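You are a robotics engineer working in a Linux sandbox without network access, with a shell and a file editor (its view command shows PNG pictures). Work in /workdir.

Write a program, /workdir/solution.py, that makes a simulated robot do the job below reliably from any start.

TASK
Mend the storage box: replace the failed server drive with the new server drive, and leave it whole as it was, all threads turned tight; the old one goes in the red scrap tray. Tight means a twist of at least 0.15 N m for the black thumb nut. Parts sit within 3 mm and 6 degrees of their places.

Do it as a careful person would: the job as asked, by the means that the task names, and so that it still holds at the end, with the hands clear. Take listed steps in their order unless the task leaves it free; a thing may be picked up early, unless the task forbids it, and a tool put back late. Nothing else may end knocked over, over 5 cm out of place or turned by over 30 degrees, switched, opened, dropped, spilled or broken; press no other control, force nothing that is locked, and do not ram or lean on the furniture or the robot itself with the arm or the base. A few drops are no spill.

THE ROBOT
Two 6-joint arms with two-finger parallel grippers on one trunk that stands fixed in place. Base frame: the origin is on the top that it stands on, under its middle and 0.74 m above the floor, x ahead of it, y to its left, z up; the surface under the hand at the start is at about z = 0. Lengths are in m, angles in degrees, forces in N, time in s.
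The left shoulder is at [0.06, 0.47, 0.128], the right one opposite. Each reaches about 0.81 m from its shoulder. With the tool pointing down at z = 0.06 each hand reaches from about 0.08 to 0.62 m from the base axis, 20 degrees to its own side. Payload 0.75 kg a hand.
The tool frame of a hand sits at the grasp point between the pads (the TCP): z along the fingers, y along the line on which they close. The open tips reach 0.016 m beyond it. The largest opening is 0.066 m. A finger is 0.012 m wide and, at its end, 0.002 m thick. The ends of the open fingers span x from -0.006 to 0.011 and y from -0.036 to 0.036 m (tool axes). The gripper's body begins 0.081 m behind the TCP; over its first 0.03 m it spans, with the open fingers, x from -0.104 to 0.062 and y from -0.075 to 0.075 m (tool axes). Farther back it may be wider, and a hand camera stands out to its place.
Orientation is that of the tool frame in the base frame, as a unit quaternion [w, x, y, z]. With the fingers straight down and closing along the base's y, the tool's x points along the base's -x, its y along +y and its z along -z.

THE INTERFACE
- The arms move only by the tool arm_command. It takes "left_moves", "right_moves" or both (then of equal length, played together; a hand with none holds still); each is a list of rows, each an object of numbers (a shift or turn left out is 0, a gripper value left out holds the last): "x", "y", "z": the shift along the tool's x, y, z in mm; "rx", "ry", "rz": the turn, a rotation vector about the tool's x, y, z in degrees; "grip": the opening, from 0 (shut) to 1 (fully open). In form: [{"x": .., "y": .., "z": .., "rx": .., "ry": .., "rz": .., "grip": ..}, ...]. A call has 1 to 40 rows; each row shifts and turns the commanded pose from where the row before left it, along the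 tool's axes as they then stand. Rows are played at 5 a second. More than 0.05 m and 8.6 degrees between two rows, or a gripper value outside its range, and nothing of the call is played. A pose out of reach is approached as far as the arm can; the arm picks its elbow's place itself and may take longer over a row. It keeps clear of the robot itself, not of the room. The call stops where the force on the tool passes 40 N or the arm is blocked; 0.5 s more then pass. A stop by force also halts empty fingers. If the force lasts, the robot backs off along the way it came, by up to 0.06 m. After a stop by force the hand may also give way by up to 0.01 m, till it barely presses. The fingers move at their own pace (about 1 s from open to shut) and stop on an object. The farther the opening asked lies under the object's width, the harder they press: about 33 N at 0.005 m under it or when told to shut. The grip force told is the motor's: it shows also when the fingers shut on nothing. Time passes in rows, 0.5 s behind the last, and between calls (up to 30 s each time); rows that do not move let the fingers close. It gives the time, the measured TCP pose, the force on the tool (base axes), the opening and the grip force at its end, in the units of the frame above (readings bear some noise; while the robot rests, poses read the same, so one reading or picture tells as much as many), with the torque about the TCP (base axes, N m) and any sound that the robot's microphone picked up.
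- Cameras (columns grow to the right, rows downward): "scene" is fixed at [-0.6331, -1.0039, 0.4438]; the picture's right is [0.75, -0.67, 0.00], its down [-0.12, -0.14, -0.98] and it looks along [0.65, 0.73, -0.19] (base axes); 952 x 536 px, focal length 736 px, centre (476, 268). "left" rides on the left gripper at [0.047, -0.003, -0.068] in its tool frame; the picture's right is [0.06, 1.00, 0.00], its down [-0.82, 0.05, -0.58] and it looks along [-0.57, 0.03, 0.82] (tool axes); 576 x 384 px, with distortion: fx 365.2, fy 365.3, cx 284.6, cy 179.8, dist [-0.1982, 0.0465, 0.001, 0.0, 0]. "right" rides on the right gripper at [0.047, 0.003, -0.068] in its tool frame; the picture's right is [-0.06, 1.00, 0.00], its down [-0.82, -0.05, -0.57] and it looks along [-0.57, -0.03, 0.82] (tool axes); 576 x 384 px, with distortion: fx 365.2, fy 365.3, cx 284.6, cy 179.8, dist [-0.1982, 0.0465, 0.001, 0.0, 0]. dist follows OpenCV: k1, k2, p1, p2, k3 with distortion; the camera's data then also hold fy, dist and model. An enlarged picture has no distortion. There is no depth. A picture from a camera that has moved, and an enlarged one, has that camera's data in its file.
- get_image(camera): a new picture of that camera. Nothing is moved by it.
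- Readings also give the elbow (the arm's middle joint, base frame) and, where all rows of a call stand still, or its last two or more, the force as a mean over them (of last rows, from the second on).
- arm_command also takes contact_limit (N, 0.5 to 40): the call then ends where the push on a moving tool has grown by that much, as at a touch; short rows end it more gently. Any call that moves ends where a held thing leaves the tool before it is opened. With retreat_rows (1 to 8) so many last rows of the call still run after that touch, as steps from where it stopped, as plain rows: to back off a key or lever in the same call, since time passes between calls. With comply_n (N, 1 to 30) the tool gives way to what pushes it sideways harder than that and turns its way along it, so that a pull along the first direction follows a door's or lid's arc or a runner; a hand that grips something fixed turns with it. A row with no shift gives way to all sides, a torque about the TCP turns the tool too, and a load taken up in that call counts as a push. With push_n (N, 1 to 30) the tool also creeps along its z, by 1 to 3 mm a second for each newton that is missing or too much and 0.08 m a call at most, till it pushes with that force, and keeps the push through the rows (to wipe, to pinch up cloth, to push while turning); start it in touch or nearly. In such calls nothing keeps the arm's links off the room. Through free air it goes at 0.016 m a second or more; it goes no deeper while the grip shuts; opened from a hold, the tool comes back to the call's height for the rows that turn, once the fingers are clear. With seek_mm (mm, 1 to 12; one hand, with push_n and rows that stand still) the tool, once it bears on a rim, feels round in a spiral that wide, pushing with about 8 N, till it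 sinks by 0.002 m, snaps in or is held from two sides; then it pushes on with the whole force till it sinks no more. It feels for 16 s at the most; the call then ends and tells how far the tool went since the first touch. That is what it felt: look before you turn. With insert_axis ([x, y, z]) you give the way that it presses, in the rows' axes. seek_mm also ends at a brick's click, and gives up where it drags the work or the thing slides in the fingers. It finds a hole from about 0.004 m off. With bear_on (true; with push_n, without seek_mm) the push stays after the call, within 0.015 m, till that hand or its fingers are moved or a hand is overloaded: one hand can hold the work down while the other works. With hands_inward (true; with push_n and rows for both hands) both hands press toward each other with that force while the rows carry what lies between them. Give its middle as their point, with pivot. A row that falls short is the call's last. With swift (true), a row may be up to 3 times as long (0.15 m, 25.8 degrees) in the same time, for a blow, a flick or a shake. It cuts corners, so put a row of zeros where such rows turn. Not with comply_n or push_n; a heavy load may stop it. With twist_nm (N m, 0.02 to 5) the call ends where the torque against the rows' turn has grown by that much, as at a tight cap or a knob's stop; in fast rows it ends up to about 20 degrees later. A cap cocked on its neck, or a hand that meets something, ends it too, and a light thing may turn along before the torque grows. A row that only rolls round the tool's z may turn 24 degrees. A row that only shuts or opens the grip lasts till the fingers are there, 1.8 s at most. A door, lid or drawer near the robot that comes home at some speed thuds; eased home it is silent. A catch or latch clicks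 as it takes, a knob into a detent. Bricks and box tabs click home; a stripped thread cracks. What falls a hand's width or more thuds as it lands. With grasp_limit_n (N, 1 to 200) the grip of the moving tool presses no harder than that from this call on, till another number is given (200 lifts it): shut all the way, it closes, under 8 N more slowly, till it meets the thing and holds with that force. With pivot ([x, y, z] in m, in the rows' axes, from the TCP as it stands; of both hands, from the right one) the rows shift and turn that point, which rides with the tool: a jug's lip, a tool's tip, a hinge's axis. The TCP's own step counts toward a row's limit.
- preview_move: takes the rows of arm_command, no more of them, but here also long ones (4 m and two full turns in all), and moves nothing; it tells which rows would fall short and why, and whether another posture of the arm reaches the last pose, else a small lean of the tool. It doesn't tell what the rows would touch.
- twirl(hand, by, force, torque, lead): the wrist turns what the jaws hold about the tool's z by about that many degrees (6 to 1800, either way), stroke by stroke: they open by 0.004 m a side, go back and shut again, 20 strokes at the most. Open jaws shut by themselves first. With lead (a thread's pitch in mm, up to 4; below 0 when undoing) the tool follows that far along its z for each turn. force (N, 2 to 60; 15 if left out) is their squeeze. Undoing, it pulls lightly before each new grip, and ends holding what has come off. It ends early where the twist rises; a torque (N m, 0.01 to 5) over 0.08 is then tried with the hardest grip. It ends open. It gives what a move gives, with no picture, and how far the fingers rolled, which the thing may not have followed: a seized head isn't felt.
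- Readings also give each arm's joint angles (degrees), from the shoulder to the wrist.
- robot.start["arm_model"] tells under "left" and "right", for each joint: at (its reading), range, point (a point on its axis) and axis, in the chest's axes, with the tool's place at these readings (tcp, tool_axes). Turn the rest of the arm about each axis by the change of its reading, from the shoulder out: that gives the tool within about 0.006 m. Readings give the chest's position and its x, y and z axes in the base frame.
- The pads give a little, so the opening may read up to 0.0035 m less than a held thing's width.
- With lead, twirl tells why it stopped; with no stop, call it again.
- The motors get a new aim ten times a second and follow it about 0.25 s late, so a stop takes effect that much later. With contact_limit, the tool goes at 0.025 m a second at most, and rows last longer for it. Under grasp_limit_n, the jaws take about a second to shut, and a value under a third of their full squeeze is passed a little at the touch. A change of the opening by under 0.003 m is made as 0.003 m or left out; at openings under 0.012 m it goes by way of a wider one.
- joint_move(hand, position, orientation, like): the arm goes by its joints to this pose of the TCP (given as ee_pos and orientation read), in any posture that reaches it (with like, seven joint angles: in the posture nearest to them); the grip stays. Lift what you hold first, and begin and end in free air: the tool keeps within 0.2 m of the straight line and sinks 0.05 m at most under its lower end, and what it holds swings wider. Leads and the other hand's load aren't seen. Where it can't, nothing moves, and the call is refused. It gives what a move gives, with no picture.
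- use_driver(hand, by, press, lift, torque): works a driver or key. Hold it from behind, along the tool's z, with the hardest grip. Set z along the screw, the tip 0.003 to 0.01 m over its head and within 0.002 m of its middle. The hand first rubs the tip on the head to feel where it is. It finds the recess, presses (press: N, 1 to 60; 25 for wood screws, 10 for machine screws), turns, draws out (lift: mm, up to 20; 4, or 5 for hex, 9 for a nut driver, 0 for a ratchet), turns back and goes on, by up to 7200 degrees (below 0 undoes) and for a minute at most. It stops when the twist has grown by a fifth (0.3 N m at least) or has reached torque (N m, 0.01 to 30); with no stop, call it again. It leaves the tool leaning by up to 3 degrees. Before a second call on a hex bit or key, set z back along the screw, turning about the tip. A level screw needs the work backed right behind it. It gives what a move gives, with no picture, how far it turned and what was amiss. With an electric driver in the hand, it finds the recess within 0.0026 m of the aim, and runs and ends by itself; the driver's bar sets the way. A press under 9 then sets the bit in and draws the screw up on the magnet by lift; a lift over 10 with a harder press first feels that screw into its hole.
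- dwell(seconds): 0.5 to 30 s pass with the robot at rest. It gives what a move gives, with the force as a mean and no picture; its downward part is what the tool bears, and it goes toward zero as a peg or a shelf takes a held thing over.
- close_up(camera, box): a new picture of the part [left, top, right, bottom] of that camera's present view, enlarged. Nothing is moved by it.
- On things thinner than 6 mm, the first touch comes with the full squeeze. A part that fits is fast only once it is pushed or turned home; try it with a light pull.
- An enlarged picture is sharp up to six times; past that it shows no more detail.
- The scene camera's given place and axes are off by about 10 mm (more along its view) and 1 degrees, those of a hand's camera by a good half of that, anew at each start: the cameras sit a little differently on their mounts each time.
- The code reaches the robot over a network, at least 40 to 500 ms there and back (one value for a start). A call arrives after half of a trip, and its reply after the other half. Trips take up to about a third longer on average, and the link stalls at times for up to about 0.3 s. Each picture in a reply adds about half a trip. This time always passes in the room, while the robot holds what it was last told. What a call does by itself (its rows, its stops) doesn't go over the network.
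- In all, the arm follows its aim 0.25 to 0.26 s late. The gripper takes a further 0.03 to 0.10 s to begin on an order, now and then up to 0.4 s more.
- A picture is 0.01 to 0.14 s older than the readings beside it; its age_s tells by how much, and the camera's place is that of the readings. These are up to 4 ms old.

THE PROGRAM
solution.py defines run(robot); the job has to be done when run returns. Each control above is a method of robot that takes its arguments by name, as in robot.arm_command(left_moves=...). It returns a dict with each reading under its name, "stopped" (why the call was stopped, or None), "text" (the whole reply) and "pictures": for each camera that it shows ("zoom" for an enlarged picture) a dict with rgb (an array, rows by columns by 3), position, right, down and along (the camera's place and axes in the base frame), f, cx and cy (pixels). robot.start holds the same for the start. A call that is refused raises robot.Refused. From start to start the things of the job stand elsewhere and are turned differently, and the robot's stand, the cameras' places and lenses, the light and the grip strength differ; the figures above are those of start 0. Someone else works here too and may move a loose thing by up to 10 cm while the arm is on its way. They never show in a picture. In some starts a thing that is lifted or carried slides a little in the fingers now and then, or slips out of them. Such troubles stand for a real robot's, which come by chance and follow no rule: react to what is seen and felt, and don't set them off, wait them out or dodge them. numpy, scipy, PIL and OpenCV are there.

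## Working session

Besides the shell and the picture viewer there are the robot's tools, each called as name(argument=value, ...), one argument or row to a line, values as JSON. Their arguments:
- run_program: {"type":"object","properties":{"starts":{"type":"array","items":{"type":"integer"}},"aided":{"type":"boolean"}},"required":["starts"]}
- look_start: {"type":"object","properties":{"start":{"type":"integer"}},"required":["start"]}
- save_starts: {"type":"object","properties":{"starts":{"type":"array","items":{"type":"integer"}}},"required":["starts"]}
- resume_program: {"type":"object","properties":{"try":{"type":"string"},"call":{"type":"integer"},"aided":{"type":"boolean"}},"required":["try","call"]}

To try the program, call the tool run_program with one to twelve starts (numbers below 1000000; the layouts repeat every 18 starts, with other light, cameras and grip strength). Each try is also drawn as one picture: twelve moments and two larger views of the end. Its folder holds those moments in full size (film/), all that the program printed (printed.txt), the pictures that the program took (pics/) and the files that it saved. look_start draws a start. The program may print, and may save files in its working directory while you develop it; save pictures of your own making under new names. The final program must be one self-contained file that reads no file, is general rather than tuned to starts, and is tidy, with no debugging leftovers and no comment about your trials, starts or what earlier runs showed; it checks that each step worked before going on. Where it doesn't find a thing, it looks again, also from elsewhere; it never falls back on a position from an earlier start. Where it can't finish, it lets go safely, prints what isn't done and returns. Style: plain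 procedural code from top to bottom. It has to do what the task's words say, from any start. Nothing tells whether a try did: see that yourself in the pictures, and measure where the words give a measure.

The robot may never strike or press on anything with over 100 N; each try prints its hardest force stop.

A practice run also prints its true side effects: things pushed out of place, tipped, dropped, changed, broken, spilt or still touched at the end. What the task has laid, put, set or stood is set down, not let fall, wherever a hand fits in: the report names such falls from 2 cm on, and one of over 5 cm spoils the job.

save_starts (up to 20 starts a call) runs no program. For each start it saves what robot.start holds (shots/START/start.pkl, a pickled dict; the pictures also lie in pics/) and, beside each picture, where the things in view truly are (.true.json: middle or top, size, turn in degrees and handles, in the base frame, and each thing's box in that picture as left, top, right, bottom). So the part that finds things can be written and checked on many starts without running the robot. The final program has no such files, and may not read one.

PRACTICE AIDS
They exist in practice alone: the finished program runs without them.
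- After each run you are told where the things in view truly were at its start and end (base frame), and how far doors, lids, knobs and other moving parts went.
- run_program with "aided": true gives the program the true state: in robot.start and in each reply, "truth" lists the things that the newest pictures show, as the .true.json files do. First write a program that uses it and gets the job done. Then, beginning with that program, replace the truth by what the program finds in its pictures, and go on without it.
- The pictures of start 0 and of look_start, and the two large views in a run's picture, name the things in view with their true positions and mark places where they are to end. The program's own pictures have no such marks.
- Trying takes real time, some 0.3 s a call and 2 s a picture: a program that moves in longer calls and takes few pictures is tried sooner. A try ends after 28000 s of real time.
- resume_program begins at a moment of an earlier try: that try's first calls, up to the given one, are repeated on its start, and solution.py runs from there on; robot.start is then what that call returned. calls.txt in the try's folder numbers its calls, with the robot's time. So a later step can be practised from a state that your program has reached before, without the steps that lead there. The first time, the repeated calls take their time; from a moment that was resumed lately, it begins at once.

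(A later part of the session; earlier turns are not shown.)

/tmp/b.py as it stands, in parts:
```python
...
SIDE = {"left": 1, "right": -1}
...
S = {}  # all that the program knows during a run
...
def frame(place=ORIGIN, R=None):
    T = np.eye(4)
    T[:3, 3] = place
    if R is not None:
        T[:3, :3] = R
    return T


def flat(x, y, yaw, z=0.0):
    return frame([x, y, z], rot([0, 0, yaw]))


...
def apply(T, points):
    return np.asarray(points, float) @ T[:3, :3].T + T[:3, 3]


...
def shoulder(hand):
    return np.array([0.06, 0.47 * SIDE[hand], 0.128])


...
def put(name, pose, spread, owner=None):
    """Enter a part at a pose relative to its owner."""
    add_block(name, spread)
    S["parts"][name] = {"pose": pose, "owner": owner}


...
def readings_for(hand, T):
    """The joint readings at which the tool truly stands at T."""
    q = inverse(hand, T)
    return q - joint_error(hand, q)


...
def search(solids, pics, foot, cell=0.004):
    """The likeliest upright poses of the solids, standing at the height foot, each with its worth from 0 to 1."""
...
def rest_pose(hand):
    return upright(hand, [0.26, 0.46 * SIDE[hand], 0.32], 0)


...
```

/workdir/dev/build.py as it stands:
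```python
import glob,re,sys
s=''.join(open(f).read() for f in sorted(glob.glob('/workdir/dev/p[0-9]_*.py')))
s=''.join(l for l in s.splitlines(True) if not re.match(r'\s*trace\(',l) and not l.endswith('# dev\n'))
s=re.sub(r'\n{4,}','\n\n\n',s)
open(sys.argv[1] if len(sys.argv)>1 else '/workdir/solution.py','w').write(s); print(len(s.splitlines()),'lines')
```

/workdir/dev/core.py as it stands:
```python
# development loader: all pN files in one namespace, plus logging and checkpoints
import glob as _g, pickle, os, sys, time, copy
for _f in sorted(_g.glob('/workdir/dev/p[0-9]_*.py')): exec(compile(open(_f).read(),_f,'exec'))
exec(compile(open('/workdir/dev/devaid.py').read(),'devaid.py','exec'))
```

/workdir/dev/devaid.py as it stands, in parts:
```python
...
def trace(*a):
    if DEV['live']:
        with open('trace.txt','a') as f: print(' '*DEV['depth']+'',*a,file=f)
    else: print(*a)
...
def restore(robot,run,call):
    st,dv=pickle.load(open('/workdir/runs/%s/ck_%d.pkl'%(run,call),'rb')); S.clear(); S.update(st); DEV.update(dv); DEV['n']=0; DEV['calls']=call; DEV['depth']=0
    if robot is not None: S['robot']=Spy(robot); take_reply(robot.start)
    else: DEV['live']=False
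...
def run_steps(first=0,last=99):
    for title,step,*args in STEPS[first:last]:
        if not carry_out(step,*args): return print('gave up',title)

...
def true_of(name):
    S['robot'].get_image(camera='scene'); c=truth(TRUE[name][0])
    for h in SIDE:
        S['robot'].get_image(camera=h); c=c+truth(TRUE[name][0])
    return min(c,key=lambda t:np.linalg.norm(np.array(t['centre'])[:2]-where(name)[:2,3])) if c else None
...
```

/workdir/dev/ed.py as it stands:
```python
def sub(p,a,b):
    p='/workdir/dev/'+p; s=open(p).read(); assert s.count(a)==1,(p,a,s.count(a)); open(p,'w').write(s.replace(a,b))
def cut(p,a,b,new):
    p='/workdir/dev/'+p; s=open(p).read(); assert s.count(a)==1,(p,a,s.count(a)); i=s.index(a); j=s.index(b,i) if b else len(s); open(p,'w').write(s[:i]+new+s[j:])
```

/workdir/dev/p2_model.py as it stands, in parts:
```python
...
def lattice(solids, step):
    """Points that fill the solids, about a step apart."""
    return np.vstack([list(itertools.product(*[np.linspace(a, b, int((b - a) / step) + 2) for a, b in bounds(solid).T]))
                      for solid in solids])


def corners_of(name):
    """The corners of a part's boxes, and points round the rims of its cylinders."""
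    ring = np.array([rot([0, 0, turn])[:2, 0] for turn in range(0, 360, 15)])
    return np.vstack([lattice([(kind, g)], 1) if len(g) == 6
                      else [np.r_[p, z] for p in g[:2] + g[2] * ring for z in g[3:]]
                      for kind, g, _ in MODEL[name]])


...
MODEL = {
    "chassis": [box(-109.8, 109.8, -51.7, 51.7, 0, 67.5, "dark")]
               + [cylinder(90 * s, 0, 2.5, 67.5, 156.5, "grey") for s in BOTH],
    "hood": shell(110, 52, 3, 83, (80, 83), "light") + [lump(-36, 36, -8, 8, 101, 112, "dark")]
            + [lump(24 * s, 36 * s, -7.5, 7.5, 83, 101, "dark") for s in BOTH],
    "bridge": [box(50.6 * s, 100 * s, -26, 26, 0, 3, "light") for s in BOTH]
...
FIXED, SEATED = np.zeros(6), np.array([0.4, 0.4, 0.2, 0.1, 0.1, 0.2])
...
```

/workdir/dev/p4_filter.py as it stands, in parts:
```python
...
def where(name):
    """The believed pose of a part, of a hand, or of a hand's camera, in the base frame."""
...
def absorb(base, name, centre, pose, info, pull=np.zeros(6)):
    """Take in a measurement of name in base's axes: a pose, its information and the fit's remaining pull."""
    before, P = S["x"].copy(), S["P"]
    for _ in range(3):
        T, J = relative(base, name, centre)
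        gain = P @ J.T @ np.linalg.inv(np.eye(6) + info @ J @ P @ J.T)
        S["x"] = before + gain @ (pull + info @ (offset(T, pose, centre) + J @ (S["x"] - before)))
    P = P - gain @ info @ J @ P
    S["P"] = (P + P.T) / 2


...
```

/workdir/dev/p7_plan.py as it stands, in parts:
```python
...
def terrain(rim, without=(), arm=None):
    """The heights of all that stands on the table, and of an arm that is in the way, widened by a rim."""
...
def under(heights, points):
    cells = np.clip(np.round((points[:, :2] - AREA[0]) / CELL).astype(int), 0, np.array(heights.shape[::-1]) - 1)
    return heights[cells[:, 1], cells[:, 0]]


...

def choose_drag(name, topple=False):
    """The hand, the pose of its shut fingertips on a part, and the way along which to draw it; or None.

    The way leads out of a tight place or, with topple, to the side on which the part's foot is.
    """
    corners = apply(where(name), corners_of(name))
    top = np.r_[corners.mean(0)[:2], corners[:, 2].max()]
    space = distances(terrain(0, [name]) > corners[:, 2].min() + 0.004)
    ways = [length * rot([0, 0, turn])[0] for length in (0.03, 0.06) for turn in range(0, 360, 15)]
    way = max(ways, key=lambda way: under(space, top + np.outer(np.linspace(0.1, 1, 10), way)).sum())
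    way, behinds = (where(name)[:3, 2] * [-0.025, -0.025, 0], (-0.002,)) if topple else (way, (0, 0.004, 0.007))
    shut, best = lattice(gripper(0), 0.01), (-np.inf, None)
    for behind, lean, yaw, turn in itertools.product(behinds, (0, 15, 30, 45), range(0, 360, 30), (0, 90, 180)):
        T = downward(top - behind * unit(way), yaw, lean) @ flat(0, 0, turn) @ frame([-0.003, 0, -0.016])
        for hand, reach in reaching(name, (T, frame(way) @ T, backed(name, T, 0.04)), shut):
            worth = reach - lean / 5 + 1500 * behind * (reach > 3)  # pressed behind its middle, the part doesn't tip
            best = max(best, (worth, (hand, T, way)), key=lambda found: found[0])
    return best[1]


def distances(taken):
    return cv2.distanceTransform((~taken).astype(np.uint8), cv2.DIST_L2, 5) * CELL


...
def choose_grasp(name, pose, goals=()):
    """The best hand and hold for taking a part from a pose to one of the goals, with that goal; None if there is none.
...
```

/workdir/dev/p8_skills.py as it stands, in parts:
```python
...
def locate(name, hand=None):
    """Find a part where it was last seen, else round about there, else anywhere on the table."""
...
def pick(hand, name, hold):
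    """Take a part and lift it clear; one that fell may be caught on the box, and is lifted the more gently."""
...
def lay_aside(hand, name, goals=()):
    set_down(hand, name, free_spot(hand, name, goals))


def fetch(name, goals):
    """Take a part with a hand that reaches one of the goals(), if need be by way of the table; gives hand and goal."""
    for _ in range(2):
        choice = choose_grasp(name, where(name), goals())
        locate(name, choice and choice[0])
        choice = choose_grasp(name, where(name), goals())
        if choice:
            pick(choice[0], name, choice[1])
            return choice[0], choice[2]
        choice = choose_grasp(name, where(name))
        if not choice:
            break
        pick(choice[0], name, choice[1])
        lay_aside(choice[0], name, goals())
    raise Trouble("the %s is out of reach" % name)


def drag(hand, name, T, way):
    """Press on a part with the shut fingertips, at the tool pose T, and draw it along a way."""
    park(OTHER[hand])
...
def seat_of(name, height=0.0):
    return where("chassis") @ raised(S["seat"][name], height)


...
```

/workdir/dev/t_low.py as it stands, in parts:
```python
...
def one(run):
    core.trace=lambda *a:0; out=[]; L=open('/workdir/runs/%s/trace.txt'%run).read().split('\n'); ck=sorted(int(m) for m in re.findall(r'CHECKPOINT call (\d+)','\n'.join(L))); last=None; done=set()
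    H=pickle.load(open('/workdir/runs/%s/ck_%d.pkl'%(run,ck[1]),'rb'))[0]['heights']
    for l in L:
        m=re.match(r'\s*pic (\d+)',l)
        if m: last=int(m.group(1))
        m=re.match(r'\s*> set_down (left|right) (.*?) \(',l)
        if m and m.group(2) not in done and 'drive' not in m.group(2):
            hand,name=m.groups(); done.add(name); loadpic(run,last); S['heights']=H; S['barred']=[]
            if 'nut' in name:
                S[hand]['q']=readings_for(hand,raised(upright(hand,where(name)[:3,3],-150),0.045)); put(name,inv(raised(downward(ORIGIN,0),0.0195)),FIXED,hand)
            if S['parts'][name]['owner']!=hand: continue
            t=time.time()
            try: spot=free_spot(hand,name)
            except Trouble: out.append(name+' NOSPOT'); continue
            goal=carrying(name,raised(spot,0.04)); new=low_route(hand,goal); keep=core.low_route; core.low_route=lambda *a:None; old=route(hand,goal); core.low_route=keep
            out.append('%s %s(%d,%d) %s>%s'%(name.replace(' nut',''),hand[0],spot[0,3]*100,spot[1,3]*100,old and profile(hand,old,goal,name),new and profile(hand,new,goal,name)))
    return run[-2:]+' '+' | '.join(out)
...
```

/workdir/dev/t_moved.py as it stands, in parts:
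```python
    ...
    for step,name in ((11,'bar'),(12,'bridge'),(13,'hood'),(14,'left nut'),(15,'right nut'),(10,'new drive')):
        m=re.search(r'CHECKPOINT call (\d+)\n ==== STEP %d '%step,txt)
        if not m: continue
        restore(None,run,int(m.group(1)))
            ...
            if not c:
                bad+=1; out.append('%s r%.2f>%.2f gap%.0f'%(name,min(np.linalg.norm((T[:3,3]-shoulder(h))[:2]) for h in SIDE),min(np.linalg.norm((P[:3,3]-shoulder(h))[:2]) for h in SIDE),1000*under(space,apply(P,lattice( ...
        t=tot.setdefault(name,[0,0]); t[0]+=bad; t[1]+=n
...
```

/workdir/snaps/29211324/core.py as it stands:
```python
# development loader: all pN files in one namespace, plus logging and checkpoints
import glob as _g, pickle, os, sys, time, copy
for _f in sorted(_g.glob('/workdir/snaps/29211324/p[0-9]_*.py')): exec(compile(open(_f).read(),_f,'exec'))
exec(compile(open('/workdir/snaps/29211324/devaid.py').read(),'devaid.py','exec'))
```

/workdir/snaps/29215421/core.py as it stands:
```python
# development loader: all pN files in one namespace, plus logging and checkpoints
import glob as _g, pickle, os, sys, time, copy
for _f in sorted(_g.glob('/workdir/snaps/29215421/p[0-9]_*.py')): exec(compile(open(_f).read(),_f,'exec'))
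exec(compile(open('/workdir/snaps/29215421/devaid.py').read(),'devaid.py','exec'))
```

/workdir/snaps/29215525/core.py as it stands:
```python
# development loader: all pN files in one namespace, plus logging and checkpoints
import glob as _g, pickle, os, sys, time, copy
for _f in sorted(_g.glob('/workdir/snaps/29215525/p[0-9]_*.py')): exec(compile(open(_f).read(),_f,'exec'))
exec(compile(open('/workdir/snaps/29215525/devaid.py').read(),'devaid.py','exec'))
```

```bash
cd /workdir/dev; export OMP_NUM_THREADS=1 OPENBLAS_NUM_THREADS=1; cp -r /workdir/dev /workdir/snaps/dev_before_dragfallback 2>/dev/null
cat > x9.py <<'E'
from ed import *
sub('p7_plan.py','''    The way leads out of a tight place or, with topple, to the side on which the part's foot is.
    """
    corners = apply(where(name), corners_of(name))
    top = np.r_[corners.mean(0)[:2], corners[:, 2].max()]
    space = distances(terrain(0, [name]) > corners[:, 2].min() + 0.004)
    ways = [length * rot([0, 0, turn])[0] for length in (0.03, 0.06) for turn in range(0, 360, 15)]
    way = max(ways, key=lambda way: under(space, top + np.outer(np.linspace(0.1, 1, 10), way)).sum())
''','''    The way leads out of a tight or far place or, with topple, to the side on which the part's foot is.
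    """
    corners, outline = apply(where(name), corners_of(name)), apply(where(name), lattice(MODEL[name], 0.02))
    top = np.r_[corners.mean(0)[:2], corners[:, 2].max()]
    space = distances(terrain(0, [name]) > corners[:, 2].min() + 0.004)

    def gain(way):
        free = np.array([under(space, outline + share * way).min() for share in np.linspace(0.1, 1, 10)])
        far = min(np.linalg.norm((top + way - shoulder(hand))[:2]) for hand in SIDE)
        return np.minimum(free, 0.06).mean() - 0.1 * np.mean(free == 0) - max(far - 0.5, 0)

    way = max((length * rot([0, 0, turn])[0] for length in (0.03, 0.06) for turn in range(0, 360, 15)), key=gain)
''')
sub('p8_skills.py','''    for _ in range(2):
        choice = choose_grasp(name, where(name), goals())
        locate(name, choice and choice[0])''','''    for _ in range(3):
        choice = choose_grasp(name, where(name), goals())
        locate(name, choice and choice[0])''')
sub('p8_skills.py','''        choice = choose_grasp(name, where(name))
        if not choice:
            break
        pick(choice[0], name, choice[1])
        lay_aside(choice[0], name, goals())
''','''        choice = choose_grasp(name, where(name))
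        push = not choice and "drive" not in name and not S["parts"][name]["owner"] and choose_drag(name)
        if choice:
            pick(choice[0], name, choice[1])
            lay_aside(choice[0], name, goals())
        elif push:
            drag(push[0], name, *push[1:])
        else:
            break
''')
s=open('t_moved.py').read()
s=s.replace("                bad+=1; out.append(","""                res=[]
                for _ in range(2):
                    push=choose_drag(name)
                    if not push: res.append('nodrag'); break
                    put(name,frame(push[2])@where(name),FIXED); w=where(name)[:3,:3].T@push[2]
                    res.append('%s(%.0f,%.0f)lean%.0f'%(push[0][0],w[0]*1000,w[1]*1000,np.degrees(np.arccos(-push[1][2,2]))))
                    if choose_grasp(name,where(name),[seat_of(name)]) or choose_grasp(name,where(name)): res.append('OK'); break
                out.append('/'.join(res))
                bad+=1; out.append(""")
open('t_moved2.py','w').write(s)
E
python3 x9.py; (timeout 560 python3 t_moved2.py 069 > /tmp/m1.txt 2>&1 &) ; timeout 560 python3 t_moved2.py 070 > /tmp/m2.txt 2>&1; cat /tmp/m1.txt /tmp/m2.txt | cut -c1-330; sed -n 1,70p p2_model.py | grep -n -i -A4 '"hood"\|"bridge"\|"bar"' | head -60
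```

```text
069_start137 
069_start138 
069_start139 
069_start140 
069_start141 l(-0,60)lean15/OK; bridge r0.51>0.60 gap75
069_start142 r(0,60)lean15/OK; hood r0.31>0.38 gap5
069_start143 
069_start144 
069_start145 r(-0,-60)lean30/OK; bar r0.42>0.35 gap21
069_start146 
069_start147 l(1,60)lean15/OK; hood r0.48>0.57 gap65
069_start148 
{'bar': [1, 71], 'bridge': [1, 78], 'hood': [2, 79], 'left nut': [0, 96], 'right nut': [0, 92]}
070_start149 
070_start150 
070_start151 
070_start152 r(-15,-58)lean30/OK; bar r0.31>0.37 gap10
070_start153 
070_start154 
070_start155 r(15,58)lean30/OK; bar r0.27>0.35 gap5; r(-0,60)lean45/OK; bar r0.27>0.36 gap10
070_start156 l(0,60)lean15/OK; bridge r0.53>0.61 gap100; l(16,58)lean15/OK; bridge r0.53>0.61 gap87
070_start157 
070_start158 
070_start159 l(0,-60)lean15/OK; bar r0.50>0.59 gap120
070_start160 r(16,58)lean15/OK; bridge r0.54>0.53 gap10; r(52,30)lean15/OK; bridge r0.54>0.57 gap5
{'bar': [4, 62], 'bridge': [4, 77], 'hood': [0, 64], 'left nut': [0, 88], 'right nut': [0, 84]}
```

```bash
cd /workdir/dev; sed -n 150,260p devaid.py | grep -n -A22 'def exp_resume'; grep -n 'CHECKPOINT\|==== STEP' ../runs/070_start159/trace.txt | sed -n 18,30p; grep -n -A14 '^MODEL' p2_model.py | cut -c1-150; grep -n -B1 -A12 '^GRIP =' p2_model.py
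```

```text
445: ==== STEP 9 scrapping the failed drive #356 t698
496: CHECKPOINT call 389
497: ==== STEP 10 fitting the new drive #389 t761
557: CHECKPOINT call 424
558: ==== STEP 11 putting on the clamp bar #424 t820
622: CHECKPOINT call 464
623: ==== STEP 12 putting on the fan bridge #464 t895
685: CHECKPOINT call 499
686: ==== STEP 13 putting on the hood #499 t965
748: CHECKPOINT call 538
749: ==== STEP 14 tightening the left nut #538 t1042
861: CHECKPOINT call 643
862: ==== STEP 15 tightening the right nut #643 t1208
90:MODEL = {
91-    "chassis": [box(-109.8, 109.8, -51.7, 51.7, 0, 67.5, "dark")]
92-               + [cylinder(90 * s, 0, 2.5, 67.5, 156.5, "grey") for s in BOTH],
93-    "hood": shell(110, 52, 3, 83, (80, 83), "light") + [lump(-36, 36, -8, 8, 101, 112, "dark")]
94-            + [lump(24 * s, 36 * s, -7.5, 7.5, 83, 101, "dark") for s in BOTH],
95-    "bridge": [box(50.6 * s, 100 * s, -26, 26, 0, 3, "light") for s in BOTH]
96-              + [box(-50.6, 50.6, -24.8, 24.8, 3, 17.5, "dark")]
97-              + [lump(-50.6, 50.6, -26, 26, 0, 0.5, "light"), lump(-50.6, 50.6, -26, 26, 0.5, 3, "dark")]
98-              + [disc(26 * s, 0, 5.3, 17.6, "light") for s in BOTH]
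99-              + [cylinder(90 * s, 0, 7.9, 3, 18, "light") for s in BOTH],
100-    "bar": [box(-100, 100, -12, 12, 2, 14, "orange"), lump(-78, 78, -12, 12, 0, 2, "dark")],
101-    "tray": shell(70, 85, 5, 35, (0, 4), "red"),
102-    "holder": [box(-22, 22, -50, 50, 0, 4, "dark"), box(-12, 12, -40, 40, 4, 30, "dark")],
103-    "old drive": drive("red"),
104-    **{name: drive("blue") for name in BAYS + ("new drive",)},
118-# it may be held at need, the opening before the grip, the width in it, and the lift that frees the part from the box.
119:GRIP = {
120-    "hood": dict(height=0.103, turns=(0, 180), leans=DEEP, aside=0, opening=0.045, width=0.0147, lift=0.10),
121-    "bridge": dict(height=0.0195, turns=(0, 180), leans=SLIGHT, aside=0.026, opening=0.066, width=0.05, lift=0.04),
122-    "bar": dict(height=0.0185, turns=(0, 180), leans=SLIGHT, aside=0.06, opening=0.04, width=0.023, lift=0.055),
123-    **{name: dict(height=0.096, turns=(90, -90), leans=DEEP, aside=0, opening=0.024, width=0.0145, lift=0.11)
124-       for name in ("old drive", "new drive")},
125-    **{name: dict(height=0.0195, turns=range(0, 360, 30), leans=(0,), aside=0, opening=0.04, width=0.022, lift=0.02)
126-       for name in NUTS},
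127-}
128-# For a fallen part: where it may be pinched (a point, the turn from its y to the line between the pads, the width),
129-# the sides that it can stand on (as turns about its z), and how far it may lean when it is set on its foot.
130-ACROSS, THROUGH = ORIGIN, np.array([90, 0, 0])
131-PINCHES = {
```

```bash
cd /workdir/dev; export OMP_NUM_THREADS=1 OPENBLAS_NUM_THREADS=1
cat >> devaid.py <<'E'

def exp_drag(robot,run,call):
    """as if no grasp were found at first: each laid-down part is dragged once before it is fetched"""
    restore(robot,run,call); S.setdefault('missed',{}); real=globals()['choose_grasp']; todo={'bar','bridge','hood'}; real_drag=globals()['drag']
    def fake(name,*a): return None if name in todo else real(name,*a)
    def spy_drag(hand,name,T,way):
        t0=true_of(name); w=where(name)[:3,:3].T@way; real_drag(hand,name,T,way); todo.discard(name); t1=true_of(name)
        print('drag',name,hand,'way in part',w*1000,'asked',way*1000,'went',(np.array(t1['centre'])-t0['centre'])*1000,'tilt',t1['tilt'],'turn',t0.get('turn'),t1.get('turn'))
    globals()['choose_grasp'],globals()['drag']=fake,spy_drag
    run_steps(11,14)
E
./snap.sh "exp_drag(robot,'070_start159',424)"; sed -n 420,426p ../runs/070_start159/calls.txt | cut -c1-120
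```

```text
/workdir/snaps/29225621
420 817.1 s arm_command
421 819.7 s arm_command
422 819.7 s get_image
423 819.8 s get_image
424 820.6 s get_image
425 822.5 s arm_command
426 827.5 s arm_command
```

resume_program(
  try="070_start159",
  call=424,
  aided=true,
)

```text
start 159: the program ran to its end; ended at 1155 s after 163 calls; force stops 0; side effects: none; picture: runs/071_start159/film.png
truly, at the start (base frame, m): storage box chassis middle [0.224, -0.052, 0.079], turned -116.0 degrees; storage box hood middle [0.224, -0.052, 0.125], turned -116.0 degrees; new server drive middle [0.258, -0.245, 0.054], turned -90.0 degrees; black thumb nut middle [0.263, 0.029, 0.158], turned -116.0 degrees; black thumb nut middle [0.185, -0.133, 0.158], turned -116.0 degrees; scrap tray top [0.293, 0.245, 0.004], turned -90.0 degrees; red scrap tray middle [0.293, 0.245, 0.018], turned -90.0 degrees; leaflet middle [0.538, -0.4, 0.133], turned -104.0 degrees
truly, at the end (base frame, m): storage box chassis middle [0.224, -0.052, 0.079], turned -116.0 degrees; storage box hood middle [0.224, -0.053, 0.125], turned -116.0 degrees; black thumb nut middle [0.501, 0.381, 0.008], turned 36.0 degrees; failed server drive middle [0.293, 0.243, 0.054], turned -90.0 degrees; scrap tray top [0.294, 0.244, 0.004], turned -90.0 degrees; leaflet middle [0.538, -0.4, 0.133], turned -104.0 degrees; red scrap tray middle [0.294, 0.244, 0.018], turned -90.0 degrees
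drag bar left way in part [30.   0.1  0. ] asked [-15. -26.   0.] went [ -9. -17.   0.] tilt 0 turn None None
step 11 #446 Trouble: the bar isn't where it was
drag bridge right way in part [-60.   -0.1   0. ] asked [  0. -60.   0.] went [  0. -50.   0.] tilt 0 turn None None
drag hood left way in part [ 26.  -15.   -0.1] asked [30.  0.  0.] went [26.  0.  0.] tilt 0 turn None None
```

```bash
cd /workdir/runs/071_start159; grep -n 'dragged' trace.txt | head -1; awk '/dragged/{c++} c==1' trace.txt | head -48 | cut -c1-170
```

```text
14:  dragged [11.  18.8 -0.2  0.8 -0.2  1.6] [0.2, 5.7, 5.4]
  dragged [11.  18.8 -0.2  0.8 -0.2  1.6] [0.2, 5.7, 5.4]
  = line left (483 201 70 y180 t0) -> None [-0.8  0.3 -1.5] F[-0.7  0.3 -0.5] w0.0 #437
  = choose_grasp bar (477 195 0 y-120 t0) -> left (-2 0 18 y180 t10) (230 -54 116 y-116 t0)  #440
  > locate bar left #440
    = line left (483 201 146 y-180 t0) -> None [-0.5  0.6 -2.6] F[ 1.6 -0.6 -0.9] w0.0 #441
   = travel left (462 187 172 y-160 t15) -> None [0.5 0.1 1.1] F[-0.7  0.2 -1.8] w66.0 #442
   pic 3 l bar 0.97 n163 e0.38 [ 1.3  1.2  0.3  0.1 -0.  -1. ] 
  = choose_grasp bar (477 193 0 y-121 t0) -> left (-2 0 18 y180 t10) (230 -54 116 y-116 t0)  #443
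  > pick left bar (-2 0 18 y180 t10) #443
   > reach_for left bar (-2 0 18 y180 t10) #443
     = line left (478 195 69 y59 t10) -> None [-0.5 -0.2  1.1] F[ 0.5  0.1 -1. ] w40.0 #445
    = travel left (478 195 69 y59 t10) -> None [-0.5 -0.2  1.1] F[ 0.5  0.1 -1. ] w40.0 #445
    pic 4 l bar 0.86 n100 e0.18 [ 0.1 -0.9  0.4  0.  -0.  -0.1] REJECTED
 TROUBLE the bar isn't where it was ['put_on', 'g', 'fetch', 'g', 'pick', 'g', 'reach_for']
 TRUTH trouble chassis[ 6 -2 -1] hood[ 7 -1  0] bridge[ 4 -4  0] bar[  1 -11   0] tray[ 5 -1 -1] old drive[ 7 -1  0] new drive[ 6 -1  0] left nut[8 0 0] right nut[-3  1  
 > free_hands #447
   = line left (477 195 146 y59 t10) -> None [0.7 0.1 0.4] F[ 0.6  0.5 -1.2] w48.0 #449
  = travel left (260 460 320 y177 t0) -> None [-4.6  1.2  0.7] F[-0.8 -0.7  0.7] w66.0 #450
 ==== STEP 11 putting on the clamp bar #450 t881
 > fetch bar . #450
  = choose_grasp bar (477 193 0 y-121 t0) -> left (-2 0 18 y180 t10) (230 -54 116 y-116 t0)  #450
  > locate bar left #450
   = travel left (462 186 172 y-160 t15) -> None [ 1.7  0.2 -9.2] F[-3.2  1.9 -1.1] w66.0 #451
   pic 5 l bar 1.00 n179 e1.00 [-9.5  0.1  0.5  0.1  0.1 -0.1] 
  = choose_grasp bar (481 200 0 y-121 t0) -> left (-2 0 18 y180 t10) (230 -54 116 y-116 t0)  #452
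  > pick left bar (-2 0 18 y180 t10) #452
   > reach_for left bar (-2 0 18 y180 t10) #452
     = line left (482 202 69 y59 t10) -> None [ 1.1 -0.6  2.2] F[ 2.4 -1.3  0.1] w40.0 #454
    = travel left (482 202 69 y59 t10) -> None [ 1.1 -0.6  2.2] F[ 2.4 -1.3  0.1] w40.0 #454
    pic 6 l bar 1.00 n114 e1.00 [-2.1 -0.5  0.2  0.   0.1  0.1] 
    = line left (482 203 41 y59 t10) -> None [-0.1 -1.2  0.5] F[ 4.6 -2.2  0.1] w40.0 #456
    = settle left . -> 0.6007 [-0.6  0.3  0.4  0.3  0.1  0.2] #458
    pic 7 l bar 1.00 n140 e1.00 [-0.8 -0.2 -0.   0.   0.1  0. ] 
    = line left (482 204 19 y59 t10) -> None [ 0.5 -0.  -0.2] F[ 0.1 -1.1  0.3] w40.0 #460
    = settle left . -> 0.5067 [ 0.5 -0.  -0.2  0.1  0.  -0. ] #460
    pic 8 l bar 1.00 n130 e1.00 [-0.2 -0.1  0.1  0.   0.1 -0. ] 
   = close_on left bar -> None F[ 1.6 -2.2 -0.5] w23.1 #462
   = line left (483 204 58 y59 t10) -> None [-2.1  1.1 -1.3] F[-4.3  1.9 -2.2] w23.1 #463
    pic 9 l bar 1.00 n102 e1.00 [ 0.2  0.5 -0.1 -0.1  0.  -0. ] 
    pic 9 l bar 1.00 n101 e1.00 [ 0.3  0.5 -0.1  0.   0.1 -0. ] 
   = check_hold bar . -> None off seat [-340.4  112.4  -77.9   -0.3   -0.    -5.4] #464
  = line left (230 -52 189 y64 t10) -> None [-0.1  0.2 -4.2] F[-1.6  3.  -4.4] w23.1 #466
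 = travel left (230 -52 189 y64 t10) -> None [-0.1  0.2 -4.2] F[-1.6  3.  -4.4] w23.1 #466
 > watch left bar 1 #466
  = travel right (311 -202 232 y-60 t40) -> None [ 2.2 -2.6 -4.4] F[ 0.2 -0.6 -1.4] w66.0 #467
  pic 10 l bar 1.00 n101 e1.00 [-0.2  0.   0.1 -0.  -0.  -0. ] 
  pic 11 r bar 0.96 n76 e0.95 [ 0.3 -1.3  0.8  0.4  0.3  0.1] 
  pic 10 l bar 1.00 n101 e1.00 [-0.4  0.   0.1 -0.  -0.  -0. ] 
```

```bash
cd /workdir/dev; export OMP_NUM_THREADS=1 OPENBLAS_NUM_THREADS=1
cat > x10.py <<'E'
import re
from core import *
import core
core.trace=lambda *a:0
for run in ('070_start159','070_start150','069_start140'):
    txt=open('/workdir/runs/%s/trace.txt'%run).read(); m=re.search(r'CHECKPOINT call (\d+)\n ==== STEP 14 ',txt)
    restore(None,run,int(m.group(1)))
    for h in SIDE: S[h]['q']=readings_for(h,rest_pose(h))
    S['fallen']['left nut']=0.022; out=[]
    for sx in (1,-1):
        for sy in (1,-1):
            put('left nut',where('tray')@flat(sx*0.052,sy*0.067,0,0.004),FIXED); p=choose_drag('left nut')
            out.append((sx,sy,p and (p[0][0],np.round(where('tray')[:3,:3].T@p[2]*1000)[:2].tolist())))
    print(run,out)
E
python3 x10.py; python3 build.py /tmp/b.py; awk 'length>120' /tmp/b.py; ./snap.sh
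```

```text
070_start159 [(1, 1, None), (1, -1, None), (-1, 1, None), (-1, -1, None)]
070_start150 [(1, 1, None), (1, -1, None), (-1, 1, None), (-1, -1, None)]
069_start140 [(1, 1, None), (1, -1, None), (-1, 1, None), (-1, -1, None)]
2396 lines
/workdir/snaps/29231627
```

```bash
cd /workdir/dev; export OMP_NUM_THREADS=1 OPENBLAS_NUM_THREADS=1
cat > x10.py <<'E'
import re,sys
from core import *
import core
core.trace=lambda *a:0
old=open('/workdir/snaps/dev_before_dragfallback/p7_plan.py').read(); i=old.index('def choose_drag'); j=old.index('def distances')
exec(old[i:j].replace('def choose_drag','def old_drag'),core.__dict__)
for run,step in (('070_start159',14),('070_start150',4),('069_start140',4)):
    txt=open('/workdir/runs/%s/trace.txt'%run).read(); m=re.search(r'CHECKPOINT call (\d+)\n ==== STEP %d '%step,txt)
    restore(None,run,int(m.group(1)))
    for h in SIDE: S[h]['q']=readings_for(h,rest_pose(h))
    S['fallen']['left nut']=0.022
    for inset in (0.0,0.004):
      for f in (core.old_drag,choose_drag):
        out=[]
        for sx,sy in ((1,1),(1,-1),(-1,1),(-1,-1)):
            put('left nut',where('tray')@flat(sx*(0.052-inset),sy*(0.067-inset),0,0.004),FIXED); p=f('left nut')
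            out.append(p and (p[0][0],np.round(where('tray')[:3,:3].T@p[2]*1000)[:2].tolist()))
        print(run,step,inset,f.__name__,out,flush=True)
E
timeout 570 python3 x10.py
```

```text
070_start159 14 0.0 old_drag [None, None, None, None]
070_start159 14 0.0 g [None, None, None, None]
070_start159 14 0.004 old_drag [None, None, None, None]
070_start159 14 0.004 g [None, None, None, None]
070_start150 4 0.0 old_drag [None, ('l', [-42.0, 42.0]), ('l', [42.0, -42.0]), ('l', [42.0, 42.0])]
070_start150 4 0.0 g [None, ('l', [-42.0, 42.0]), ('l', [42.0, -42.0]), ('l', [42.0, 42.0])]
070_start150 4 0.004 old_drag [('l', [-42.0, -42.0]), ('l', [-42.0, 42.0]), ('l', [42.0, -42.0]), ('l', [42.0, 42.0])]
070_start150 4 0.004 g [('l', [-42.0, -42.0]), ('l', [-42.0, 42.0]), ('l', [42.0, -42.0]), ('l', [42.0, 42.0])]
069_start140 4 0.0 old_drag [('l', [-44.0, -41.0]), ('l', [-41.0, 44.0]), None, None]
069_start140 4 0.0 g [('l', [-44.0, -41.0]), ('l', [-28.0, 53.0]), None, None]
069_start140 4 0.004 old_drag [('l', [-44.0, -41.0]), ('l', [-41.0, 44.0]), ('l', [41.0, -44.0]), ('l', [44.0, 41.0])]
069_start140 4 0.004 g [('l', [-44.0, -41.0]), ('l', [-41.0, 44.0]), ('l', [41.0, -44.0]), ('l', [44.0, 41.0])]
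```

run_program(
  starts=[156,161,162,163,165,166,167,168,169,170,171,164],
  aided=true,
)

```text
start 156: the program ran to its end; ended at 2292 s after 1128 calls; force stops 0; side effects: none; picture: runs/072_start156/film.png
truly, at the start (base frame, m): storage box chassis middle [0.183, -0.048, 0.079], turned -67.0 degrees; storage box hood middle [0.183, -0.048, 0.125], turned -67.0 degrees; new server drive middle [0.258, -0.245, 0.054], turned -90.0 degrees; black thumb nut middle [0.148, 0.035, 0.158], turned -67.0 degrees; black thumb nut middle [0.218, -0.131, 0.158], turned -67.0 degrees; scrap tray top [0.293, 0.245, 0.004], turned -90.0 degrees; red scrap tray middle [0.293, 0.245, 0.018], turned -90.0 degrees; leaflet middle [0.509, -0.315, 0.133], turned -98.0 degrees
truly, at the end (base frame, m): storage box chassis middle [0.183, -0.048, 0.079], turned -67.0 degrees; orange clamp bar middle [0.183, -0.047, 0.123], turned 113.0 degrees; fan bridge middle [0.183, -0.047, 0.139], turned -67.0 degrees; storage box hood middle [0.383, 0.457, 0.056], turned -1.0 degrees; server drive middle [0.162, 0.002, 0.066], turned -67.0 degrees; server drive middle [0.176, -0.031, 0.066], turned -67.0 degrees; new server drive middle [0.19, -0.064, 0.066], turned -66.0 degrees; server drive middle [0.204, -0.098, 0.066], turned -67.0 degrees; black thumb nut middle [0.511, 0.334, 0.008], turned 96.0 degrees; black thumb nut middle [0.302, -0.682, 0.008], turned -46.0 degrees; failed server drive middle [0.296, 0.244, 0.054], turned -90.0 degrees; scrap tray top [0.293, 0.245, 0.004], turned -90.0 degrees; leaflet middle [0.509, -0.315, 0.133], turned -98.0 degrees; red scrap tray middle [0.293, 0.245, 0.018], turned -90.0 degrees
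step 11 #450 Trouble: the bar has slipped out of the fingers
[p118 ok t0/0 e8] step 12 #500 Trouble: the bridge isn't where it was
step 13 #663 Trouble: the hood doesn't go onto the rods
step 13 #751 Trouble: the hood doesn't go onto the rods
step 13 #839 Trouble: the hood doesn't go onto the rods
step 13 #929 Trouble: the hood doesn't go onto the rods
step 13 #1016 Trouble: the hood doesn't go onto the rods
step 13 #1108 Trouble: the hood doesn't go onto the rods
Not done: putting on the hood, tightening the left nut, tightening the right nut, drawing back the hands

start 161: the program ran to its end; ended at 1460 s after 758 calls; force stops 0; side effects: none; picture: runs/072_start161/film.png
truly, at the start (base frame, m): storage box chassis middle [0.193, -0.048, 0.079], turned -111.0 degrees; storage box hood middle [0.193, -0.048, 0.125], turned -111.0 degrees; new server drive middle [0.108, -0.245, 0.054], turned -90.0 degrees; black thumb nut middle [0.225, 0.036, 0.158], turned -111.0 degrees; black thumb nut middle [0.161, -0.132, 0.158], turned -111.0 degrees; leaflet middle [0.453, -0.325, 0.133], turned -99.0 degrees; red scrap tray middle [0.143, 0.245, 0.018], turned -90.0 degrees
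truly, at the end (base frame, m): storage box chassis middle [0.192, -0.047, 0.079], turned -110.0 degrees; storage box hood middle [0.191, -0.048, 0.125], turned -110.0 degrees; black thumb nut middle [0.223, 0.037, 0.158], turned -99.0 degrees; black thumb nut middle [0.161, -0.131, 0.159], turned -176.0 degrees; failed server drive middle [0.141, 0.245, 0.054], turned -45.0 degrees; leaflet middle [0.453, -0.325, 0.133], turned -99.0 degrees; red scrap tray middle [0.143, 0.245, 0.018], turned -90.0 degrees
The box is mended.

start 162: the program ran to its end; ended at 1521 s after 760 calls; force stops 0; side effects: none; picture: runs/072_start162/film.png
truly, at the start (base frame, m): storage box chassis middle [0.154, 0.017, 0.079], turned -76.0 degrees; storage box hood middle [0.154, 0.017, 0.125], turned -76.0 degrees; new server drive middle [0.158, -0.245, 0.054], turned -90.0 degrees; black thumb nut middle [0.132, 0.105, 0.158], turned -76.0 degrees; black thumb nut middle [0.176, -0.07, 0.158], turned -76.0 degrees; red scrap tray middle [0.193, 0.245, 0.018], turned -90.0 degrees; leaflet middle [0.457, -0.28, 0.133], turned -93.0 degrees
truly, at the end (base frame, m): storage box chassis middle [0.154, 0.017, 0.079], turned -76.0 degrees; storage box hood middle [0.153, 0.017, 0.125], turned -76.0 degrees; black thumb nut middle [0.132, 0.105, 0.158], turned -39.0 degrees; black thumb nut middle [0.176, -0.07, 0.158], turned -170.0 degrees; failed server drive middle [0.192, 0.243, 0.054], turned -90.0 degrees; scrap tray top [0.193, 0.245, 0.004], turned -90.0 degrees; leaflet middle [0.457, -0.28, 0.133], turned -93.0 degrees; red scrap tray middle [0.193, 0.245, 0.018], turned -90.0 degrees
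The box is mended.

start 163: the program ran to its end; ended at 1568 s after 768 calls; force stops 0; side effects: none; picture: runs/072_start163/film.png
truly, at the start (base frame, m): storage box chassis middle [0.199, -0.046, 0.079], turned -81.0 degrees; storage box hood middle [0.199, -0.046, 0.125], turned -81.0 degrees; new server drive middle [0.158, -0.245, 0.054], turned -90.0 degrees; black thumb nut middle [0.185, 0.043, 0.158], turned -81.0 degrees; black thumb nut middle [0.212, -0.135, 0.158], turned -81.0 degrees; scrap tray top [0.193, 0.245, 0.004], turned -90.0 degrees; leaflet middle [0.51, -0.297, 0.133], turned -104.0 degrees; red scrap tray middle [0.193, 0.245, 0.018], turned -90.0 degrees
truly, at the end (base frame, m): storage box chassis middle [0.199, -0.046, 0.079], turned -81.0 degrees; storage box hood middle [0.198, -0.046, 0.125], turned -81.0 degrees; black thumb nut middle [0.185, 0.043, 0.158], turned -60.0 degrees; black thumb nut middle [0.212, -0.135, 0.159], turned -148.0 degrees; failed server drive middle [0.192, 0.244, 0.054], turned -45.0 degrees; scrap tray top [0.193, 0.245, 0.004], turned -90.0 degrees; leaflet middle [0.51, -0.297, 0.133], turned -104.0 degrees; red scrap tray middle [0.193, 0.245, 0.018], turned -90.0 degrees
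step 14 #546 Trouble: the left nut isn't where it was
The box is mended.

start 165: the program ran to its end; ended at 1729 s after 742 calls; force stops 0; side effects: none; picture: runs/072_start165/film.png
truly, at the start (base frame, m): storage box chassis middle [0.113, 0.199, 0.079], turned -82.0 degrees; storage box hood middle [0.113, 0.199, 0.125], turned -82.0 degrees; new server drive middle [0.258, -0.045, 0.054], turned -90.0 degrees; black thumb nut middle [0.1, 0.288, 0.158], turned -82.0 degrees; black thumb nut middle [0.125, 0.11, 0.158], turned -82.0 degrees; scrap tray top [0.33, 0.337, 0.004], turned -89.0 degrees; red scrap tray middle [0.33, 0.337, 0.018], turned -89.0 degrees; leaflet middle [0.461, -0.166, 0.133], turned -75.0 degrees
truly, at the end (base frame, m): storage box chassis middle [0.112, 0.199, 0.079], turned -82.0 degrees; storage box hood middle [0.112, 0.199, 0.125], turned -82.0 degrees; black thumb nut middle [0.1, 0.288, 0.158], turned -32.0 degrees; black thumb nut middle [0.124, 0.11, 0.158], turned -177.0 degrees; failed server drive middle [0.33, 0.337, 0.054], turned -89.0 degrees; scrap tray top [0.33, 0.337, 0.004], turned -89.0 degrees; red scrap tray middle [0.33, 0.337, 0.018], turned -89.0 degrees; leaflet middle [0.461, -0.166, 0.133], turned -75.0 degrees
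The box is mended.

start 166: the program ran to its end; ended at 1496 s after 799 calls; force stops 0; side effects: none; picture: runs/072_start166/film.png
truly, at the start (base frame, m): storage box chassis middle [0.222, -0.031, 0.079], turned -152.0 degrees; storage box hood middle [0.222, -0.031, 0.125], turned -152.0 degrees; new server drive middle [0.158, -0.245, 0.054], turned -90.0 degrees; black thumb nut middle [0.301, 0.01, 0.158], turned -152.0 degrees; black thumb nut middle [0.142, -0.073, 0.158], turned -152.0 degrees; scrap tray top [0.193, 0.245, 0.004], turned -90.0 degrees; red scrap tray middle [0.193, 0.245, 0.018], turned -90.0 degrees; leaflet middle [0.562, -0.26, 0.133], turned -77.0 degrees
truly, at the end (base frame, m): storage box chassis middle [0.222, -0.03, 0.079], turned -152.0 degrees; storage box hood middle [0.221, -0.03, 0.125], turned -152.0 degrees; black thumb nut middle [0.301, 0.012, 0.158], turned 117.0 degrees; black thumb nut middle [0.143, -0.073, 0.158], turned 112.0 degrees; failed server drive middle [0.193, 0.245, 0.054], turned -90.0 degrees; scrap tray top [0.193, 0.245, 0.004], turned -90.0 degrees; red scrap tray middle [0.193, 0.245, 0.018], turned -90.0 degrees; leaflet middle [0.562, -0.26, 0.133], turned -77.0 degrees
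The box is mended.

start 167: the program ran to its end; ended at 1745 s after 781 calls; force stops 0; side effects: none; picture: runs/072_start167/film.png
truly, at the start (base frame, m): storage box chassis middle [0.161, -0.027, 0.079], turned -82.0 degrees; storage box hood middle [0.161, -0.027, 0.125], turned -82.0 degrees; new server drive middle [0.258, -0.195, 0.054], turned -90.0 degrees; black thumb nut middle [0.148, 0.062, 0.158], turned -82.0 degrees; black thumb nut middle [0.174, -0.116, 0.158], turned -82.0 degrees; scrap tray top [0.36, 0.135, 0.004], turned -180.0 degrees; leaflet middle [0.494, -0.255, 0.133], turned -76.0 degrees; red scrap tray middle [0.36, 0.135, 0.018], turned -180.0 degrees
truly, at the end (base frame, m): storage box chassis middle [0.162, -0.026, 0.079], turned -81.0 degrees; storage box hood middle [0.161, -0.027, 0.125], turned -82.0 degrees; black thumb nut middle [0.148, 0.063, 0.158], turned -79.0 degrees; black thumb nut middle [0.175, -0.115, 0.158], turned -168.0 degrees; failed server drive middle [0.379, 0.099, 0.054], turned 136.0 degrees; scrap tray top [0.36, 0.135, 0.004], turned -180.0 degrees; leaflet middle [0.494, -0.255, 0.133], turned -76.0 degrees
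The box is mended.

start 168: the program ran to its end; ended at 1727 s after 790 calls; force stops 0; side effects: none; picture: runs/072_start168/film.png
truly, at the start (base frame, m): storage box chassis middle [0.146, -0.011, 0.079], turned -74.0 degrees; storage box hood middle [0.146, -0.011, 0.125], turned -74.0 degrees; new server drive middle [0.108, -0.245, 0.054], turned -90.0 degrees; black thumb nut middle [0.121, 0.075, 0.158], turned -74.0 degrees; black thumb nut middle [0.171, -0.098, 0.158], turned -74.0 degrees; scrap tray top [0.143, 0.245, 0.004], turned -90.0 degrees; red scrap tray middle [0.143, 0.245, 0.018], turned -90.0 degrees; leaflet middle [0.396, -0.327, 0.133], turned -98.0 degrees
truly, at the end (base frame, m): storage box chassis middle [0.146, -0.011, 0.079], turned -74.0 degrees; storage box hood middle [0.145, -0.011, 0.125], turned -74.0 degrees; black thumb nut middle [0.121, 0.075, 0.158], turned -31.0 degrees; black thumb nut middle [0.171, -0.098, 0.159], turned -151.0 degrees; failed server drive middle [0.143, 0.247, 0.054], turned -90.0 degrees; scrap tray top [0.143, 0.245, 0.004], turned -90.0 degrees; leaflet middle [0.396, -0.327, 0.133], turned -98.0 degrees; red scrap tray middle [0.143, 0.245, 0.018], turned -90.0 degrees
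The box is mended.

start 169: the program ran to its end; ended at 1567 s after 789 calls; force stops 0; side effects: none; picture: runs/072_start169/film.png
truly, at the start (base frame, m): storage box chassis middle [0.182, 0.002, 0.079], turned -46.0 degrees; storage box hood middle [0.182, 0.002, 0.125], turned -46.0 degrees; new server drive middle [0.258, -0.145, 0.054], turned -90.0 degrees; black thumb nut middle [0.119, 0.067, 0.158], turned -46.0 degrees; black thumb nut middle [0.244, -0.062, 0.158], turned -46.0 degrees; scrap tray top [0.334, 0.23, 0.004], turned -98.0 degrees; leaflet middle [0.519, -0.181, 0.133], turned -71.0 degrees; red scrap tray middle [0.334, 0.23, 0.018], turned -98.0 degrees
truly, at the end (base frame, m): storage box chassis middle [0.182, 0.002, 0.079], turned -46.0 degrees; storage box hood middle [0.181, 0.002, 0.125], turned -47.0 degrees; black thumb nut middle [0.119, 0.067, 0.158], turned 75.0 degrees; failed server drive middle [0.331, 0.231, 0.054], turned -98.0 degrees; scrap tray top [0.334, 0.23, 0.004], turned -98.0 degrees; red scrap tray middle [0.334, 0.23, 0.018], turned -98.0 degrees; leaflet middle [0.519, -0.181, 0.133], turned -71.0 degrees
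step 14 #555 Trouble: the left nut isn't where it was
The box is mended.

start 170: the program ran to its end; ended at 1634 s after 787 calls; force stops 0; side effects: none; picture: runs/072_start170/film.png
truly, at the start (base frame, m): storage box chassis middle [0.248, -0.067, 0.079], turned -63.0 degrees; storage box hood middle [0.248, -0.067, 0.125], turned -63.0 degrees; new server drive middle [0.258, -0.245, 0.054], turned -90.0 degrees; black thumb nut middle [0.207, 0.013, 0.158], turned -63.0 degrees; black thumb nut middle [0.289, -0.147, 0.158], turned -63.0 degrees; scrap tray top [0.293, 0.245, 0.004], turned -90.0 degrees; red scrap tray middle [0.293, 0.245, 0.018], turned -90.0 degrees; leaflet middle [0.612, -0.269, 0.133], turned -81.0 degrees
truly, at the end (base frame, m): storage box chassis middle [0.247, -0.068, 0.079], turned -63.0 degrees; storage box hood middle [0.246, -0.069, 0.125], turned -63.0 degrees; black thumb nut middle [0.207, 0.012, 0.158], turned -21.0 degrees; black thumb nut middle [0.287, -0.149, 0.158], turned 177.0 degrees; failed server drive middle [0.296, 0.245, 0.054], turned -90.0 degrees; scrap tray top [0.293, 0.245, 0.004], turned -90.0 degrees; red scrap tray middle [0.293, 0.245, 0.018], turned -90.0 degrees
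The box is mended.

start 171: the program ran to its end; ended at 1642 s after 741 calls; force stops 0; side effects: none; picture: runs/072_start171/film.png
truly, at the start (base frame, m): storage box chassis middle [0.216, -0.059, 0.079], turned -107.0 degrees; storage box hood middle [0.216, -0.059, 0.125], turned -107.0 degrees; new server drive middle [0.158, -0.295, 0.054], turned -90.0 degrees; black thumb nut middle [0.243, 0.027, 0.158], turned -107.0 degrees; black thumb nut middle [0.19, -0.145, 0.158], turned -107.0 degrees; scrap tray top [0.193, 0.195, 0.004], turned -90.0 degrees; red scrap tray middle [0.193, 0.195, 0.018], turned -90.0 degrees; leaflet middle [0.606, -0.254, 0.133], turned -89.0 degrees
truly, at the end (base frame, m): storage box chassis middle [0.216, -0.058, 0.079], turned -106.0 degrees; storage box hood middle [0.215, -0.058, 0.125], turned -107.0 degrees; black thumb nut middle [0.241, 0.028, 0.158], turned -48.0 degrees; black thumb nut middle [0.19, -0.145, 0.159], turned -162.0 degrees; failed server drive middle [0.158, 0.173, 0.054], turned 0.0 degrees; scrap tray top [0.193, 0.195, 0.004], turned -90.0 degrees; red scrap tray middle [0.193, 0.195, 0.018], turned -90.0 degrees
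The box is mended.

start 164: the program ran to its end; ended at 1956 s after 849 calls; force stops 0; side effects: none; picture: runs/072_start164/film.png
truly, at the start (base frame, m): storage box chassis middle [0.211, -0.114, 0.079], turned -58.0 degrees; storage box hood middle [0.211, -0.114, 0.125], turned -58.0 degrees; new server drive middle [0.208, -0.345, 0.054], turned -90.0 degrees; black thumb nut middle [0.163, -0.038, 0.158], turned -58.0 degrees; black thumb nut middle [0.259, -0.19, 0.158], turned -58.0 degrees; scrap tray top [0.243, 0.145, 0.004], turned -90.0 degrees; leaflet middle [0.574, -0.297, 0.133], turned -111.0 degrees
truly, at the end (base frame, m): storage box chassis middle [0.208, -0.116, 0.079], turned -57.0 degrees; storage box hood middle [0.208, -0.116, 0.124], turned -57.0 degrees; black thumb nut middle [0.159, -0.041, 0.158], turned -83.0 degrees; black thumb nut middle [0.257, -0.192, 0.158], turned 171.0 degrees; failed server drive middle [0.207, 0.124, 0.054], turned 0.0 degrees; leaflet middle [0.574, -0.297, 0.133], turned -111.0 degrees; red scrap tray middle [0.243, 0.145, 0.018], turned -90.0 degrees
step 2 #162 Trouble: the left nut has slipped out of the fingers
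[p49 no t0/180 e71] [p49 no t0/180 e71] [p57 ok t180/180 e5] [p70 ok t89/90 e5] [p83 ok t0/0 e5] The box is mended.
```

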